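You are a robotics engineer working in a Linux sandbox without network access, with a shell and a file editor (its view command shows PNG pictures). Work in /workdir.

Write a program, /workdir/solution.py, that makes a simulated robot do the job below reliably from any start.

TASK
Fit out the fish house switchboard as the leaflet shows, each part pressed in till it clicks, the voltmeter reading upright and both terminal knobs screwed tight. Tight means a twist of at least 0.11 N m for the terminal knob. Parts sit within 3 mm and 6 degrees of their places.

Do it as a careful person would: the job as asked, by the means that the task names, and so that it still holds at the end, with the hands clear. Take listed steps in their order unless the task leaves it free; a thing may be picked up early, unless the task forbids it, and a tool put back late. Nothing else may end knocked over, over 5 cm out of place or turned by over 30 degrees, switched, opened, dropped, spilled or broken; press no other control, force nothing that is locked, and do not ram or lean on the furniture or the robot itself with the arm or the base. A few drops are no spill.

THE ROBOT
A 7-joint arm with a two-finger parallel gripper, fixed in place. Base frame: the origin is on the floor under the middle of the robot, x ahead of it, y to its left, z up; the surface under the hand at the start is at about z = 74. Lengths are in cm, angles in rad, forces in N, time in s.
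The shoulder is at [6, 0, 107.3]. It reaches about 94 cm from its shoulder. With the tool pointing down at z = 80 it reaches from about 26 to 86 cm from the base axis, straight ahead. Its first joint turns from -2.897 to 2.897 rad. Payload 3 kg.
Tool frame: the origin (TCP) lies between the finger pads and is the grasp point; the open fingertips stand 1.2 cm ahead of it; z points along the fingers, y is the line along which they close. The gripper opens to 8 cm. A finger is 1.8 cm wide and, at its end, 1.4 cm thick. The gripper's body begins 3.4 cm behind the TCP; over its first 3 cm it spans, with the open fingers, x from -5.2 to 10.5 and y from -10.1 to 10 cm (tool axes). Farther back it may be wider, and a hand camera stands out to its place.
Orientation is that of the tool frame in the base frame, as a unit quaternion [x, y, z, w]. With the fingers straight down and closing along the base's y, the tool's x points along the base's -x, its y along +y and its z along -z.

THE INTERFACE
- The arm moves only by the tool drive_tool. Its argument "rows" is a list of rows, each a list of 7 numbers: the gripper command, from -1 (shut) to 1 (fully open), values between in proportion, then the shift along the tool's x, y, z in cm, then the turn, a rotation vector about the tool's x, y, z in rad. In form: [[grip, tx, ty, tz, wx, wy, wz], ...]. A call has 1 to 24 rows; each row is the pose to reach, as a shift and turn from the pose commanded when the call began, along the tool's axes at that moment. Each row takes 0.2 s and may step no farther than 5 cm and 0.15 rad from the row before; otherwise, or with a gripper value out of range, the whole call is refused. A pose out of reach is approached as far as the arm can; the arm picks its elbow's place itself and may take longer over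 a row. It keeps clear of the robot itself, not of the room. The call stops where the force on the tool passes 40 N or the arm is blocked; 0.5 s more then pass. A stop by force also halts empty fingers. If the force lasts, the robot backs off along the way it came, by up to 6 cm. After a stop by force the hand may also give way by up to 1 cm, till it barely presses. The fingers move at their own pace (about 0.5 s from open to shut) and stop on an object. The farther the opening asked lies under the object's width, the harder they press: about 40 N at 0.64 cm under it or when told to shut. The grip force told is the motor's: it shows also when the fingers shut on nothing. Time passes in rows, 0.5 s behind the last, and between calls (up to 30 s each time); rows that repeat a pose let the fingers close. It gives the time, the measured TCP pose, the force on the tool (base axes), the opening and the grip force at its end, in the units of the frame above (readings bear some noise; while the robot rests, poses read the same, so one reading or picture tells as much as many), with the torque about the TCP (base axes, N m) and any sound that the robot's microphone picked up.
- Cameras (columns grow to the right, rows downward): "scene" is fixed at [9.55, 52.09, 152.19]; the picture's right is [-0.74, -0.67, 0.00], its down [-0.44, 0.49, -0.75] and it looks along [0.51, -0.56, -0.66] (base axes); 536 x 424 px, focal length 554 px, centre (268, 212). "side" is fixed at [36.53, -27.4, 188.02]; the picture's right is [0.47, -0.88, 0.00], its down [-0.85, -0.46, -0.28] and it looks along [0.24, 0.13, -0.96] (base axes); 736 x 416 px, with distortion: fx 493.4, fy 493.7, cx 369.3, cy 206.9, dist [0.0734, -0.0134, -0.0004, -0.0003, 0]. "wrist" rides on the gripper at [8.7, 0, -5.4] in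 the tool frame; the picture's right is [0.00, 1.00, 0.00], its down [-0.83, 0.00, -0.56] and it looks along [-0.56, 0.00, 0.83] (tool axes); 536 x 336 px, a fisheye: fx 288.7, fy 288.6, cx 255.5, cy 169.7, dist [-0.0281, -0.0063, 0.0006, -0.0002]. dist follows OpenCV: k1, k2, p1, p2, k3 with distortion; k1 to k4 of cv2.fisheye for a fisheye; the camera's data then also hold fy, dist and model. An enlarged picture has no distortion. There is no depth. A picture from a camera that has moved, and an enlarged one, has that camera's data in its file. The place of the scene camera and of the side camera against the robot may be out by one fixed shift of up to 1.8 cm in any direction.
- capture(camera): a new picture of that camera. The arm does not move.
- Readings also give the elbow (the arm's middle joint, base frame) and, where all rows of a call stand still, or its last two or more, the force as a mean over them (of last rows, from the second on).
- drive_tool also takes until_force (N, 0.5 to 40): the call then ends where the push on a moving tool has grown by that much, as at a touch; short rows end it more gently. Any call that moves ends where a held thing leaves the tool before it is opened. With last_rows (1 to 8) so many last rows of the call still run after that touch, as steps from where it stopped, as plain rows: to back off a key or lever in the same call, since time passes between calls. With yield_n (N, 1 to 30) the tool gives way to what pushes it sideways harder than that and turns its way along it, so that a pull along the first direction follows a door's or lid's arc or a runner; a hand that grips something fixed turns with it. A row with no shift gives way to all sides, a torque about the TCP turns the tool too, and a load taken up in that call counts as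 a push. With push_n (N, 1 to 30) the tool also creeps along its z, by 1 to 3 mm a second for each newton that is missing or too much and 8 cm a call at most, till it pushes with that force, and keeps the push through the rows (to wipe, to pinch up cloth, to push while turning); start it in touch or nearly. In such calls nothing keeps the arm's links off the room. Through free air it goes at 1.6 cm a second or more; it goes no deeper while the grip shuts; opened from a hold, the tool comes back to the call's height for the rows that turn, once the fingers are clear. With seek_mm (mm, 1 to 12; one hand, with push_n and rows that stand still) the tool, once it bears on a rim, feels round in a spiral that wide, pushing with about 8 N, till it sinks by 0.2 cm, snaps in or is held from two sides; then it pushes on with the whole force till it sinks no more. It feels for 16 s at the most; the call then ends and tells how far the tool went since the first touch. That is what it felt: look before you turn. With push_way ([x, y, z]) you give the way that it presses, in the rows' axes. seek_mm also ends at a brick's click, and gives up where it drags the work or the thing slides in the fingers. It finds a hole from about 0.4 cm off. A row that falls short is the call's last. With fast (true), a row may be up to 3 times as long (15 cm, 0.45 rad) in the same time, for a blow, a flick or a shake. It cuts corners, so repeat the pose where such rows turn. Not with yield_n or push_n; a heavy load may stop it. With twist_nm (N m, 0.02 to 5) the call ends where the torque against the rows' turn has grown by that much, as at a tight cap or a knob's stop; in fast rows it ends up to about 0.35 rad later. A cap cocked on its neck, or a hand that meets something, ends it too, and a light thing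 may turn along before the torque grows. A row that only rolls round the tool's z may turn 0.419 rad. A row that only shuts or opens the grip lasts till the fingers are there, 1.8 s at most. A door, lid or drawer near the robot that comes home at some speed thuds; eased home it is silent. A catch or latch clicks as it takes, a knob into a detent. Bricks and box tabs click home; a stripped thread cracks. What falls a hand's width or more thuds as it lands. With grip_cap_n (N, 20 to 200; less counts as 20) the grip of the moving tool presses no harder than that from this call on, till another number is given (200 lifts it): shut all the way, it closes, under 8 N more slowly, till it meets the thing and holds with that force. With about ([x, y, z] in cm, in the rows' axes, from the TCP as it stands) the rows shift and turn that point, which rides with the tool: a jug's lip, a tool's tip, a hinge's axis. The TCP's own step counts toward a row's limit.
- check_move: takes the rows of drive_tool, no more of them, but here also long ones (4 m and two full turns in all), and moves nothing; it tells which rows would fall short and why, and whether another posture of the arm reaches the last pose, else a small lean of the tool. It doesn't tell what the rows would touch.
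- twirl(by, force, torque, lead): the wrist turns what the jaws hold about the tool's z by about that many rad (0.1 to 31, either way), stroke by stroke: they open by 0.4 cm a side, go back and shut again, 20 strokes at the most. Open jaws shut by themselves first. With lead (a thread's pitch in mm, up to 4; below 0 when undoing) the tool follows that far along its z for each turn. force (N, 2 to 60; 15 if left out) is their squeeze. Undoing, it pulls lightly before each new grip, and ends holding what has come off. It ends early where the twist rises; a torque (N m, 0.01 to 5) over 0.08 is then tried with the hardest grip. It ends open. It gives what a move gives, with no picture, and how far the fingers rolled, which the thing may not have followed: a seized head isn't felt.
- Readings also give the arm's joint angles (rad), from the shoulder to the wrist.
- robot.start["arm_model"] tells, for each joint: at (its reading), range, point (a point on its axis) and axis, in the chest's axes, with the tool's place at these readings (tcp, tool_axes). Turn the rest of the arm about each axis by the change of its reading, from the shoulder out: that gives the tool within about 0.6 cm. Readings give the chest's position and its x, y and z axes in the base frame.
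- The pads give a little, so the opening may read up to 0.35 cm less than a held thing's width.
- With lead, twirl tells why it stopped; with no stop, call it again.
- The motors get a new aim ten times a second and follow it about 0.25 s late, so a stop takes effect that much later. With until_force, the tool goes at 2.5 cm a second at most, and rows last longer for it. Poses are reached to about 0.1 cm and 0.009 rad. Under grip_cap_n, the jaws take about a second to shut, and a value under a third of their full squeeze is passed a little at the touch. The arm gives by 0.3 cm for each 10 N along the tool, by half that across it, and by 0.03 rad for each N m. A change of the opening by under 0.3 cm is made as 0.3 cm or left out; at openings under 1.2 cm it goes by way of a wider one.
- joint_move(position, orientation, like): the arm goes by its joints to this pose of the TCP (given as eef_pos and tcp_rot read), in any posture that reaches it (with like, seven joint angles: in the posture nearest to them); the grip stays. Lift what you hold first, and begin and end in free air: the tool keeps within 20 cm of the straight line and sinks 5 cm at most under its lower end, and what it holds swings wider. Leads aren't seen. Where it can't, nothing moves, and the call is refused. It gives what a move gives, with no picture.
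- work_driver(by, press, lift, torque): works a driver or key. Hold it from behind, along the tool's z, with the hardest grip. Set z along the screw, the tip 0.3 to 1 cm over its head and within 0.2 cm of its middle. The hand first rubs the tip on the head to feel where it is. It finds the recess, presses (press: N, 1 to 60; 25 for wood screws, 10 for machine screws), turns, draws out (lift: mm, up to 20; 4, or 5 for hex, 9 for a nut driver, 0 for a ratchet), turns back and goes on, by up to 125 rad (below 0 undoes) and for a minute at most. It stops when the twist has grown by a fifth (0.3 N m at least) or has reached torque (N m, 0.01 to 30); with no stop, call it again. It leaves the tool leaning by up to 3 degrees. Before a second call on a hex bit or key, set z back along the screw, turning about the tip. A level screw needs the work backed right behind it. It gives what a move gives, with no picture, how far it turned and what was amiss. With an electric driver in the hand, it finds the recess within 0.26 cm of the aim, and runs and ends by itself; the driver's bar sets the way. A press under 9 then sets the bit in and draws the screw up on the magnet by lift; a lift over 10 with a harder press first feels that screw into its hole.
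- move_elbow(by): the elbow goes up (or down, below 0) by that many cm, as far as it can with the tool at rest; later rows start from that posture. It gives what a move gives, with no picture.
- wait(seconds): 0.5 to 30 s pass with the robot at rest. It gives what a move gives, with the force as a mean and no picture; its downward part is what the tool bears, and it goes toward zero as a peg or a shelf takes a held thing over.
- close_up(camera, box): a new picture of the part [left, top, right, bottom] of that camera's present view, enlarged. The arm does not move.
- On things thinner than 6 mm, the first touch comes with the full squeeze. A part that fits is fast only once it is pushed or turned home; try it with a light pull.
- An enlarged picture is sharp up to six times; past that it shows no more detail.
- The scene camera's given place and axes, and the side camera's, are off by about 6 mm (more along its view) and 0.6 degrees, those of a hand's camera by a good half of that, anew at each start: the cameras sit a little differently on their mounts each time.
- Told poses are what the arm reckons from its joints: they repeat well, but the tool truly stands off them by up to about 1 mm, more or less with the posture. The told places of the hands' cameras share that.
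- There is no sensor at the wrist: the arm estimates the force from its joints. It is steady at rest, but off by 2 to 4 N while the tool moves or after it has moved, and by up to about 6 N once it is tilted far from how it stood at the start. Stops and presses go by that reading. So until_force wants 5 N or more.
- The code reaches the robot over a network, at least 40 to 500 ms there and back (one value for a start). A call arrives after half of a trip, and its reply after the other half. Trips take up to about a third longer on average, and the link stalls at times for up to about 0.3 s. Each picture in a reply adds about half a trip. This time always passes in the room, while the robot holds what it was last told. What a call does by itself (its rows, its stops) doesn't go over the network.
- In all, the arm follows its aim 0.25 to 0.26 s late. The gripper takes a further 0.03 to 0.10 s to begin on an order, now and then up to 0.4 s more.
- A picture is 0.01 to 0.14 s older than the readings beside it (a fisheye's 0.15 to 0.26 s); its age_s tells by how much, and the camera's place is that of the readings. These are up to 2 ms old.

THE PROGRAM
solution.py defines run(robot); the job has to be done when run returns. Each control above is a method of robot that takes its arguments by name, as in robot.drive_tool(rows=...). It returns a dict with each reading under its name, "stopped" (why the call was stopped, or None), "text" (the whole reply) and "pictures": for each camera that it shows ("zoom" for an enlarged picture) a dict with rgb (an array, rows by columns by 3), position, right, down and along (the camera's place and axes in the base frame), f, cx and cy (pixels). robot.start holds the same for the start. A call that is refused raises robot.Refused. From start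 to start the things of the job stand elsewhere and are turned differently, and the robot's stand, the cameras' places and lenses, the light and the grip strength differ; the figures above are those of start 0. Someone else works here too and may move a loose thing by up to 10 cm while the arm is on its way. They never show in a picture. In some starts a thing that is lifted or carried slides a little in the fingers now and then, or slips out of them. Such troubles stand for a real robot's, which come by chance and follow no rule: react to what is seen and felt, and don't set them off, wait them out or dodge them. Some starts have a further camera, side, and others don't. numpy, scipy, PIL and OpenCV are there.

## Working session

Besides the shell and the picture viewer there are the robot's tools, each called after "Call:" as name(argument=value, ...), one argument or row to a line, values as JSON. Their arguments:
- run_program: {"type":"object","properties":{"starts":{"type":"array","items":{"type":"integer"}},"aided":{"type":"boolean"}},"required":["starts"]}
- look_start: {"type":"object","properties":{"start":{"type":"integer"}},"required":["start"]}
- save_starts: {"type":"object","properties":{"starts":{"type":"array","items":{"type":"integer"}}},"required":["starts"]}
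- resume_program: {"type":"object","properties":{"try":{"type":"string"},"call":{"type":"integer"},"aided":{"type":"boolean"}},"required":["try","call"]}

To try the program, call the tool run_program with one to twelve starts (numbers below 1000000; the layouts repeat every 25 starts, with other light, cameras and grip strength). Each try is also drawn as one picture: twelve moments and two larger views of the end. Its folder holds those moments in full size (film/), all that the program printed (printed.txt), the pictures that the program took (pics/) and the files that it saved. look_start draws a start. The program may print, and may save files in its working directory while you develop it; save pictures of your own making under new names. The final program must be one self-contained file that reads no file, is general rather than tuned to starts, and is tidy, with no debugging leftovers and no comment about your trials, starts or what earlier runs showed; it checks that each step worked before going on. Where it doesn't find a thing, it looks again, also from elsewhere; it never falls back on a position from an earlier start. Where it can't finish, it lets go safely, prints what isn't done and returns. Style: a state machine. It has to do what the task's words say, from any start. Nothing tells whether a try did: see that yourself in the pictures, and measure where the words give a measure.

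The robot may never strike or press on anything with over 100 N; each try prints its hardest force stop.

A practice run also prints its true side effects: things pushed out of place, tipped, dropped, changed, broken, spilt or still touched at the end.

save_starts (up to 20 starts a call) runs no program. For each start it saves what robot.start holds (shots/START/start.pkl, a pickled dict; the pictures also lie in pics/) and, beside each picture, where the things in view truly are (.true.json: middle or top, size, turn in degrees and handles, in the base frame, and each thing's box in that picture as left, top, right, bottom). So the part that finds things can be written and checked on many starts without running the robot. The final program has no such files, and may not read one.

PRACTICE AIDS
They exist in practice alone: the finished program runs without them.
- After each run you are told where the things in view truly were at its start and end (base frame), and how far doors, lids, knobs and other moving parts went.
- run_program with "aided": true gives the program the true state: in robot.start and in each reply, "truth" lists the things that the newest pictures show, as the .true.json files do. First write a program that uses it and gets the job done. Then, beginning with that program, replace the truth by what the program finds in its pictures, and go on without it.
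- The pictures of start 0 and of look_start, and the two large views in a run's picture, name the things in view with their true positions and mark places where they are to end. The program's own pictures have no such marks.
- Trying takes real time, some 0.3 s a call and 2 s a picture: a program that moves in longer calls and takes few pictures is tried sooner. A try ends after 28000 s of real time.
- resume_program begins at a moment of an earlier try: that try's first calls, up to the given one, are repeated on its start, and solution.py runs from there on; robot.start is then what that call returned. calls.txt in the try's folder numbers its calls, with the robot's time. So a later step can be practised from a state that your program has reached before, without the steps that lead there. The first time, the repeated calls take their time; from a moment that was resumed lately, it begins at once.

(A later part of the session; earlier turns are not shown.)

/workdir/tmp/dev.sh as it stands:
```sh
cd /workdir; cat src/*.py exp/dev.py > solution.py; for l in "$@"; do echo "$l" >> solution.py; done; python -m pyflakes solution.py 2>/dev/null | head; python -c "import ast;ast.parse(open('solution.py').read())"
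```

```bash
cd /workdir && for r in 039_start50 039_start56; do echo == $r; grep -n -A22 "^DRAG" runs/$r/log.txt | grep -E "DRAG|recognise|>>|rows" | cut -c1-150 | head -24; grep -E ">>" runs/$r/log.txt | cut -c1-130; done; grep -A14 "^SCREW" runs/039_start5*/log.txt | cut -c1-210 | sed 's/runs.039_//; s/.log.txt//' | head -70
```

```text
== 039_start50
94:DRAG c62 t91 cpu39
95-   c63 t94 rows 1 at [ 45.31 -25.7   80.49] err [ 0.01 -0.05  0.01] 0.0 F [ 0.   0.8 -0.2] w 0.0  
96-   c64 t96 rows 5u at [ 45.28 -25.68  76.19] err [-0.02 -0.03  0.01] 0.0 F [0.1 1.1 0.5] w 0.0  
97-   c65 t97 rows 2 at [ 45.29 -25.66  75.91] err [-0.01 -0.01  0.03] 0.0 F [ 1.8  0.7 -0.1] w 0.0  
98-   c66 t98 rows 2 at [ 45.34 -25.69  75.85] err [ 0.04 -0.04  0.27] 0.2 F [-0.7  1.4  7.6] w 0.0  
99-   c67 t99 rows 1 at [ 45.33 -25.69  75.84] err [ 0.03 -0.04  0.39] 0.3 F [-1.4  0.8 10.5] w 0.0 M [-0.05  0.08  0.16]  
100-   c68 t102 rows 10u at [ 40.57 -25.77  75.84] err [ 0.27 -0.05  0.39] 0.5 F [4.3 0.6 9.4] w 0.0 M [0.01 0.1  0.04]  
101-   c69 t103 rows 2 at [ 40.28 -25.73  80.52] err [-0.02 -0.01  0.04] 0.2 F [ 0.1  2.1 -1.4] w 0.0  
103-   c70 t105 rows 1 at [ 40.29 -25.73  80.48] err [-0.01 -0.01  0.  ] 0.1 F [ 0.4  2.1 -1.1] w 7.98  
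107-    recognise at [ 41.13 -25.88  74.89] -> blue fuse [ 40.89 -25.99  74.12] sl89 y45
110-  >> 0 blue fuse [ 43.22 -31.8   74.12] sl89 y-35 -> bench [ 38.78 -40.04  74.12] tilt 0 width 1.88
112-   c75 t112 rows 1 at [ 50.54 -28.98  95.5 ] err [ 0.01  0.04 -0.  ] 0.3 F [-1.   0.7 -0.4] w 3.25  
199:DRAG c135 t193 cpu43
200-   c136 t194 rows 1 at [ 75.87 -32.67  80.23] err [-0.03  0.03 -0.06] 0.2 F [0.3 0.7 1.1] w 0.0  
201-   c137 t196 rows 3u at [ 75.92 -32.69  77.95] err [0.02 0.01 0.05] 0.2 F [-0.1  1.8  0.9] w 0.0  
202-   c138 t197 rows 2 at [ 75.88 -32.71  77.62] err [-0.02 -0.01  0.02] 0.2 F [-0.1  1.8  1.1] w 0.0  
203-   c139 t198 rows 2 at [ 75.92 -32.72  77.58] err [ 0.02 -0.02  0.28] 0.2 F [-1.3  2.4  5.9] w 0.0  
204-   c140 t199 rows 1 at [ 75.98 -32.74  77.56] err [ 0.08 -0.04  0.38] 0.2 F [-2.1  2.9  7.9] w 0.0  
205-   c141 t202 rows 11u at [ 71.19 -33.95  77.57] err [0.13 0.04 0.39] 0.3 F [3.  1.6 6.4] w 0.0  
206-   c142 t203 rows 1 at [ 71.04 -33.94  80.32] err [-0.02  0.05  0.03] 0.2 F [0.9 0.4 0.4] w 0.0  
208-   c143 t205 rows 1 at [ 71.04 -33.94  80.29] err [-0.02  0.05  0.  ] 0.2 F [0.9 0.5 0.3] w 7.97  
214-    recognise at [ 58.7  -39.33  74.89] -> None
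216-    recognise at [ 70.95 -34.01  74.89] -> fuse cover [ 71.21 -33.94  75.09] sl0 y113
218-    recognise at [ 47.58 -25.52  74.89] -> yellow fuse [ 47.12 -25.53  74.12] sl89 y21
  >> 0 blue fuse [ 45.73 -25.99  74.12] sl89 y44 -> drag [ 40.53 -26.2   74.12] tilt 15 width None
  >> 0 blue fuse [ 43.22 -31.8   74.12] sl89 y-35 -> bench [ 38.78 -40.04  74.12] tilt 0 width 1.88
  >> 0 blue fuse [ 39.07 -40.07  74.12] sl89 y-5 -> rack [ 53.16 -34.85  75.66] tilt 50 width 1.88
  >> 0 blue fuse [ 53.16 -34.85  75.95] sl0 y90 -> board [ 58.44 -22.58  79.5 ] tilt 0 width 0.48
  >> 1 fuse cover [ 75.92 -32.75  75.09] sl0 y113 -> drag [ 71.09 -34.04  73.89] tilt 0 width None
  >> 1 fuse cover [ 71.21 -33.94  75.09] sl0 y113 -> board [ 61.04 -21.33  78.7 ] tilt 0 width 5.66
  >> 2 red knob [ 67.79 -52.32  74.78] sl0 y-2 -> drag [ 64.26 -48.79  73.89] tilt -15 width None
  >> 2 red knob [ 64.51 -49.18  74.78] sl0 y-1 -> board [ 70.23 -18.81  78.9 ] tilt -0 width 2.0
  >> 3 black knob [ 62.2  -34.45  74.78] sl0 y-3 -> drag [ 63.5  -39.28  73.89] tilt 0 width None
  >> 3 black knob [ 63.2  -38.92  74.78] sl0 y-3 -> board [ 70.24 -23.81  78.9 ] tilt -0 width 2.0
  >> 4 voltmeter [79.33  3.36 75.7 ] sl0 y41 -> drag [76.83  7.69 76.5 ] tilt 0 width None
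  >> 4 voltmeter [76.9   7.66 75.71] sl0 y41 -> board [69.8  -0.51 78.27] tilt -0 width 3.6
  >> 5 USB charger [59.81 25.51 75.7 ] sl0 y-153 -> drag [56.28 29.05 76.5 ] tilt 0 width None
  >> 5 USB charger [56.35 29.03 75.69] sl0 y-153 -> board [69.81 -6.21 78.28] tilt -0 width 3.6
  >> 6 power outlet [59.89  5.46 75.69] sl0 y1 -> drag [56.36  9.   76.49] tilt 0 width None
  >> 6 power outlet [56.49  9.02 75.69] sl0 y1 -> board [ 69.82 -11.91  78.29] tilt 0 width 3.6
  >> 7 lamp [87.96 25.07 75.63] sl81 y23 -> drag [83.19 25.17 75.67] tilt 30 width None
  >> 7 lamp [87.28 22.58 75.63] sl81 y13 -> bench [71.18 27.92 75.66] tilt 18 width 3.6
  >> 7 lamp [70.94 27.99 75.63] sl81 y-17 -> bench [62.94 31.98 76.49] tilt -24 width 3.6
  >> 7 lamp [62.94 31.98 76.23] sl0 y-17 -> board [ 64.02 -11.92  78.29] tilt 0 width 3.6
  >> 8 relay [46.88  8.64 75.29] sl90 y31 -> drag [41.95  5.78 75.29] tilt -15 width None
  >> 8 relay [42.84  6.31 75.3 ] sl90 y31 -> bench [54.98  7.96 74.99] tilt -24 width 2.8
  >> 8 relay [54.98  7.96 75.69] sl0 y-59 -> board [64.   -0.52 79.47] tilt 0 width 2.8
== 039_start56
80:DRAG c55 t78 cpu30
81-   c56 t80 rows 1 at [ 61.13 -32.11  80.4 ] err [-0.03 -0.04 -0.  ] 0.1 F [ 1.1 -0.7 -0.5] w 0.0  
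82-   c57 t83 rows 5u at [ 61.19 -32.12  76.15] err [ 0.03 -0.05  0.04] 0.1 F [-0.2 -0.7  2.3] w 0.0  
83-   c58 t84 rows 2 at [ 61.16 -32.09  75.78] err [ 0.   -0.02 -0.03] 0.1 F [-0.3 -0.7  2.4] w 0.0  
84-   c59 t85 rows 2 at [ 61.2  -32.11  75.73] err [ 0.04 -0.04  0.22] 0.2 F [-0.9  0.1  5.7] w 0.0  
85-   c60 t86 rows 1 at [ 61.24 -32.11  75.72] err [ 0.08 -0.04  0.39] 0.5 F [-0.8 -0.3  9.4] w 0.0 M [-0.08 -0.24  0.11]  
86-   c61 t88 rows 10u at [ 56.36 -32.07  75.72] err [0.2  0.02 0.39] 0.6 F [ 4.  -0.4  8.7] w 0.0 M [0.32 0.14 0.12]  
87-   c62 t90 rows 2 at [ 56.12 -32.07  80.38] err [-0.04  0.02 -0.02] 0.1 F [ 0.2 -0.9  0.1] w 0.0  
89-   c63 t91 rows 1 at [ 56.15 -32.06  80.36] err [-0.01  0.03 -0.04] 0.1 F [ 0.1 -1.1  0.1] w 7.96  
95-    recognise at [ 56.9  -23.52  75.  ] -> None
97-    recognise at [ 58.78 -15.66  75.  ] -> None
99-    recognise at [ 56.41 -32.03  75.  ] -> blue fuse [ 56.11 -32.06  74.24] sl89 y6
102-  >> 0 blue fuse [ 56.11 -32.06  74.24] sl89 y6 -> rack [ 56.75 -23.24  75.78] tilt 50 width 1.88
168:DRAG c114 t160 cpu39
169-   c115 t161 rows 1 at [ 75.25 -12.14  80.44] err [-0.01  0.04  0.04] 0.2 F [-0.5 -0.4  0.7] w 0.0  
170-   c116 t162 rows 3u at [ 75.25 -12.19  78.  ] err [-0.01 -0.01 -0.02] 0.2 F [ 0.2 -0.6  2. ] w 0.0  
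171-   c117 t164 rows 2 at [ 75.22 -12.18  77.77] err [-0.04  0.    0.05] 0.2 F [0.4 0.  1.8] w 0.0  
172-   c118 t165 rows 2 at [ 75.25 -12.18  77.63] err [-0.01  0.    0.21] 0.3 F [-0.3  0.4  5.5] w 0.0  
173-   c119 t166 rows 1 at [ 75.28 -12.18  77.63] err [0.02 0.   0.4 ] 0.2 F [-2.1  0.7  9.3] w 0.0 M [0.05 0.19 0.1 ]  
174-   c120 t168 rows 10u at [ 74.1  -16.91  77.65] err [0.14 0.1  0.42] 0.3 F [2.  4.6 7.5] w 0.0  
175-   c121 t169 rows 1 at [ 73.92 -17.08  80.4 ] err [-0.04 -0.07 -0.  ] 0.2 F [0.3 1.3 0.2] w 0.0  
177-   c122 t171 rows 1 at [ 73.93 -17.07  80.4 ] err [-0.03 -0.06 -0.  ] 0.2 F [0.2 1.4 0.2] w 7.96  
183-    recognise at [ 74.08 -17.18  75.  ] -> fuse cover [ 74.09 -16.85  75.19] sl0 y37
186-  >> 1 fuse cover [ 74.09 -16.85  75.19] sl0 y37 -> board [61.01 -1.3  78.79] tilt -0 width 5.66
  >> 0 blue fuse [ 61.15 -32.09  74.24] sl89 y6 -> drag [ 55.86 -32.12  74.24] tilt 0 width None
  >> 0 blue fuse [ 56.11 -32.06  74.24] sl89 y6 -> rack [ 56.75 -23.24  75.78] tilt 50 width 1.88
  >> 0 blue fuse [ 56.75 -23.24  76.07] sl0 y-90 -> board [58.41 -2.55 79.59] tilt 0 width 0.48
  >> 1 fuse cover [ 75.17 -12.14  75.19] sl0 y37 -> drag [ 73.87 -16.97  73.99] tilt 0 width None
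  >> 1 fuse cover [ 74.09 -16.85  75.19] sl0 y37 -> board [61.01 -1.3  78.79] tilt -0 width 5.66
  >> 2 red knob [ 41.62 -20.52  74.9 ] sl0 y3 -> drag [ 36.79 -19.23  74.  ] tilt -15 width None
  >> 2 red knob [ 40.85 -20.2   74.9 ] sl0 y0 -> bench [ 47. -28.  74.] tilt -6 width 2.0
  >> 2 red knob [ 47.  -28.   74.9] sl0 y0 -> board [70.21  1.2  78.99] tilt -0 width 2.0
  >> 3 black knob [48.94 -1.94 74.9 ] sl0 y2 -> drag [46.44  2.39 74.  ] tilt 15 width None
  >> 3 black knob [47.52  0.95 74.9 ] sl0 y-2 -> bench [ 67. -20.  74.] tilt 6 width 2.0
  >> 3 black knob [ 67.  -20.   74.9] sl0 y-32 -> board [70.21 -3.8  78.98] tilt -0 width 2.0
  >> 4 voltmeter [78.05 46.87 75.81] sl0 y42 -> drag [76.76 42.04 76.61] tilt 30 width None
  >> 4 voltmeter [76.81 42.19 75.82] sl0 y42 -> bench [67.01 36.   76.6 ] tilt 12 width 3.6
  >> 4 voltmeter [67.01 36.   75.8 ] sl0 y42 -> board [69.81 19.5  78.41] tilt 0 width 3.6
  >> 5 USB charger [71.18 29.09 75.81] sl0 y99 -> drag [67.65 32.62 76.61] tilt 0 width None
  >> 5 USB charger [68.06 32.69 75.81] sl0 y-83 -> board [69.81 13.8  78.41] tilt 0 width 3.6
  >> 6 power outlet [78.97 23.9  75.8 ] sl0 y2 -> drag [77.67 28.73 76.6 ] tilt 0 width None
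  >> 6 power outlet [77.56 28.58 75.81] sl0 y-2 -> board [69.81  8.1  78.4 ] tilt 0 width 3.6
  >> 7 lamp [54.46 31.16 75.73] sl81 y-96 -> drag [54.44 35.91 75.77] tilt 0 width None
  >> 7 lamp [54.7  32.03 75.74] sl81 y-93 -> bench [55.   39.75 75.78] tilt 0 width 3.6
  >> 7 lamp [55.01 40.   75.74] sl81 y-93 -> bench [63.01 32.   76.6 ] tilt -24 width 3.6
  >> 7 lamp [63.01 32.   76.35] sl0 y-93 -> board [64.01  8.1  78.4 ] tilt 0 width 3.6
  >> 8 relay [79.07  6.96 75.41] sl90 y23 -> drag [75.93  2.35 75.41] tilt 0 width None
  >> 8 relay [76.84  2.87 75.41] sl90 y24 -> bench [ 74.44 -11.59  75.4 ] tilt 12 width 2.8
  >> 8 relay [ 75.01 -12.    75.4 ] sl90 y-36 -> bench [ 67.  -32.   75.1] tilt -24 width 2.8
  >> 8 relay [ 67.  -32.   75.8] sl0 y-96 -> board [64.01 19.5  79.62] tilt -0 width 2.8
start50:SCREW c198 t279 cpu53
start50-   c199 t280 rows 1 at [ 70.18 -18.78  81.2 ] err [ 0.03 -0.01  0.15] 0.2 F [-1.1  1.6  3.1] w 1.87  
start50-   c200 twirl [ 70.2  -18.82  81.17] (14.992, False) {'ft_torque': [0.03, 0.22, -0.06], 'fingers rolled': 14.992, 'strokes': 7}
start50-   c201 t339 rows 1 at [ 70.28 -18.76  80.95] err [ 0.1   0.02 -0.01] 0.0 F [0.2 1.6 0.4] w 3.1  
start50-   c202 twirl [ 70.23 -18.86  81.  ] (14.992, False) {'ft_torque': [0.0, -0.01, -0.18], 'fingers rolled': 14.992, 'strokes': 6}
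start50-   c203 t390 rows 1 at [ 70.19 -18.77  80.71] err [ 0.01  0.01 -0.01] 0.0 F [-0.3  1.9 -0.4] w 3.11  
start50-   c204 twirl [ 70.22 -18.82  80.78] (7.313, True) {'ft_torque': [-0.11, 0.02, -0.1], 'fingers rolled': 7.313, 'strokes': 5}
start50-   c205 t434 rows 1 at [ 70.18 -18.79  80.63] err [ 0.   -0.01  0.01] 0.0 F [ 0.3  1.4 -0.8] w 3.1  
start50-   c206 twirl [ 70.21 -18.81  80.63] (0.035, True) {'ft_torque': [0.02, 0.01, -0.13], 'fingers rolled': 0.035, 'strokes': 2}
start50-   c207 t447 rows 1 at [ 70.21 -18.81  80.63] err [ 0.03 -0.03  0.01] 0.0 F [-0.5  0.2  0.3] w 3.1  
start50-   c208 t448 rows 5 at [ 70.22 -18.81  80.64] err [ 0.04 -0.03  0.02] 0.3 F [-0.6  1.8 -0.8] w 3.1  
start50-   c209 t450 rows 1 at [ 70.23 -18.82  80.64] err [ 0.05 -0.04  0.02] 0.3 F [-0.2  1.7 -0.7] w 1.86  
start50-   c210 t451 rows 15 at [ 70.23 -18.78  80.64] err [0.05 0.   0.02] 30.2 F [0.4 1.8 0.1] w 1.87  STOP stopped in row 4: the torque grew by the amount asked; the commanded pose is now th
start50-   c211 t452 rows 1 at [ 70.23 -18.78  80.65] err [0.   0.   0.01] 0.0 F [-0.3  1.7 -0.1] w 3.27  
start50-   c212 t453 rows 1 at [ 70.19 -18.74  83.91] err [-0.04  0.04 -0.02] 0.1 F [ 0.   1.2 -0.7] w 3.27  
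--
start50:SCREW c243 t494 cpu56
start50-   c244 t495 rows 1 at [ 70.15 -23.83  81.2 ] err [-0.01  0.02  0.15] 0.5 F [-1.5  1.7  4.5] w 1.87  
start50-   c245 twirl [ 70.27 -23.73  81.27] (14.992, False) {'ft_torque': [-0.14, 0.04, -0.11], 'fingers rolled': 14.992, 'strokes': 6}
start50-   c246 t546 rows 1 at [ 70.15 -23.85  81.02] err [ 0.   -0.01  0.06] 0.0 F [-0.2  1.9  0.2] w 3.1  
start50-   c247 twirl [ 70.22 -23.77  81.06] (14.992, False) {'ft_torque': [-0.18, 0.09, -0.13], 'fingers rolled': 14.992, 'strokes': 6}
start50-   c248 t604 rows 1 at [ 70.16 -23.85  80.7 ] err [ 0.01 -0.01 -0.02] 0.0 F [-0.9  0.3  0.9] w 3.1  
start50-   c249 twirl [ 70.24 -23.77  80.76] (6.667, True) {'ft_torque': [-0.03, 0.05, -0.13], 'fingers rolled': 6.667, 'strokes': 4}
start50-   c250 t640 rows 1 at [ 70.18 -23.85  80.63] err [ 0.03 -0.01  0.01] 0.0 F [-0.2  1.2  1. ] w 3.1  
start50-   c251 twirl [ 70.14 -23.8   80.72] (2.391, True) {'ft_torque': [-0.03, 0.12, -0.05], 'fingers rolled': 2.391, 'strokes': 3}
start50-   c252 t668 rows 1 at [ 70.14 -23.8   80.61] err [-0.01  0.04 -0.01] 0.0 F [-0.2  1.2  0.6] w 3.01  
start50-   c253 t669 rows 5 at [ 70.17 -23.85  80.64] err [ 0.02 -0.01  0.02] 0.4 F [-1.   2.2 -1.2] w 3.01  
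start50-   c254 t670 rows 1 at [ 70.13 -23.84  80.65] err [-0.02  0.    0.03] 0.3 F [-1.3  3.2 -0.8] w 1.86  
start50-   c255 t672 rows 15 at [ 70.09 -23.86  80.65] err [-0.06 -0.02  0.03] 30.2 F [-0.1  1.7 -0.6] w 1.87  STOP stopped in row 4: the torque grew by the amount asked; the commanded pose is 
start50-   c256 t673 rows 1 at [ 70.09 -23.86  80.65] err [0. 0. 0.] 0.5 F [ 0.   0.9 -0.7] w 3.27  
start50-   c257 t674 rows 1 at [ 70.05 -23.81  83.91] err [-0.04  0.05 -0.03] 0.6 F [0.2 0.8 0.7] w 3.27  
--
start56:SCREW c192 t255 cpu45
start56-   c193 t256 rows 1 at [70.26  1.2  81.33] err [-0.02 -0.02  0.15] 0.1 F [-2.9 -1.2  5.1] w 1.89  
start56-   c194 twirl [70.2   1.17 81.18] (14.992, False) {'ft_torque': [0.19, -0.12, 0.1], 'fingers rolled': 14.992, 'strokes': 6}
start56-   c195 t306 rows 1 at [70.19  1.2  81.07] err [-0.07  0.   -0.02] 0.0 F [-0.4 -0.4  1.4] w 3.15  
start56-   c196 twirl [70.19  1.2  80.87] (14.992, False) {'ft_torque': [0.12, 0.14, 0.0], 'fingers rolled': 14.992, 'strokes': 6}
start56-   c197 t356 rows 1 at [70.28  1.22 80.87] err [0.02 0.02 0.02] 0.0 F [ 0.4 -0.9  1.2] w 3.15  
start56-   c198 twirl [70.19  1.15 80.73] (7.487, True) {'ft_torque': [0.03, -0.11, 0.02], 'fingers rolled': 7.487, 'strokes': 5}
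start56-   c199 t399 rows 1 at [70.3   1.19 80.71] err [ 0.04 -0.01 -0.04] 0.1 F [-0.4  0.7  1.3] w 3.11  
start56-   c200 twirl [70.23  1.22 80.7 ] (0.035, True) {'ft_torque': [0.1, 0.09, -0.1], 'fingers rolled': 0.035, 'strokes': 2}
start56-   c201 t411 rows 1 at [70.23  1.22 80.7 ] err [-0.03  0.02 -0.05] 0.0 F [ 0.9 -0.2  1.3] w 3.11  
start56-   c202 t413 rows 5 at [70.26  1.19 80.74] err [ 0.   -0.01 -0.01] 0.7 F [ 0.  -0.1  1.1] w 3.11  
start56-   c203 t414 rows 1 at [70.17  1.18 80.72] err [-0.09 -0.02 -0.03] 0.4 F [-2.4  0.3  2.2] w 1.89  
start56-   c204 t416 rows 15 at [70.17  1.15 80.71] err [-0.09 -0.05 -0.04] 24.5 F [-1.8  1.3  1.5] w 1.89  STOP stopped in row 6: the torque grew by the amount asked; the commanded pose is now
start56-   c205 t418 rows 1 at [70.17  1.15 80.72] err [0.   0.   0.01] 0.0 F [-1.4  0.6  1.4] w 3.29  
start56-   c206 t418 rows 1 at [70.16  1.23 84.02] err [-0.01  0.08  0.02] 0.0 F [-0.2 -1.8  0.7] w 3.29  
--
start56:SCREW c255 t480 cpu49
start56-   c256 t481 rows 1 at [70.18 -3.82 81.37] err [-0.02 -0.02  0.15] 0.3 F [-1.5 -0.1  6.3] w 1.89  
start56-   c257 twirl [70.24 -3.82 81.1 ] (14.992, False) {'ft_torque': [-0.01, -0.18, 0.14], 'fingers rolled': 14.992, 'strokes': 7}
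start56-   c258 t539 rows 1 at [70.14 -3.85 81.1 ] err [-0.04 -0.03 -0.03] 0.0 F [-0.7 -0.3  0.4] w 3.15  
start56-   c259 twirl [70.23 -3.82 80.92] (14.992, False) {'ft_torque': [0.04, -0.06, 0.15], 'fingers rolled': 14.992, 'strokes': 6}
start56-   c260 t588 rows 1 at [70.22 -3.82 80.91] err [0.04 0.   0.02] 0.0 F [-1.4 -0.4  1.1] w 3.11  
start56-   c261 twirl [70.19 -3.84 80.77] (7.679, True) {'ft_torque': [0.11, 0.18, 0.1], 'fingers rolled': 7.679, 'strokes': 5}
start56-   c262 t632 rows 1 at [70.19 -3.84 80.77] err [ 0.01 -0.02 -0.02] 0.0 F [1.9 0.7 0.6] w 3.11  
start56-   c263 twirl [70.21 -3.84 80.77] (0.035, True) {'ft_torque': [0.16, 0.13, 0.08], 'fingers rolled': 0.035, 'strokes': 2}
start56-   c264 t644 rows 1 at [70.21 -3.84 80.77] err [ 0.03 -0.02 -0.02] 0.0 F [1.  0.2 0.9] w 3.11  
start56-   c265 t646 rows 5 at [70.18 -3.79 80.8 ] err [0.   0.03 0.01] 0.2 F [-0.7 -0.7  0.2] w 3.11  
start56-   c266 t647 rows 1 at [70.22 -3.83 80.8 ] err [ 0.04 -0.01  0.01] 0.2 F [ 1.  -1.3 -0.1] w 1.89  
start56-   c267 t648 rows 15 at [70.21 -3.83 80.8 ] err [ 0.03 -0.01  0.01] 29.6 F [0.3 0.4 0.6] w 1.89  STOP stopped in row 4: the torque grew by the amount asked; the commanded pose is now th
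start56-   c268 t649 rows 1 at [70.21 -3.83 80.79] err [ 0.    0.   -0.01] 0.1 F [-0.3  0.7  0.4] w 3.29  
start56-   c269 t650 rows 1 at [70.08 -3.81 84.1 ] err [-0.13  0.02  0.01] 0.0 F [ 0.6 -0.7 -0.7] w 3.29  
```

```bash
cd /workdir && sh tmp/dev.sh
```

```text
(no output)
```

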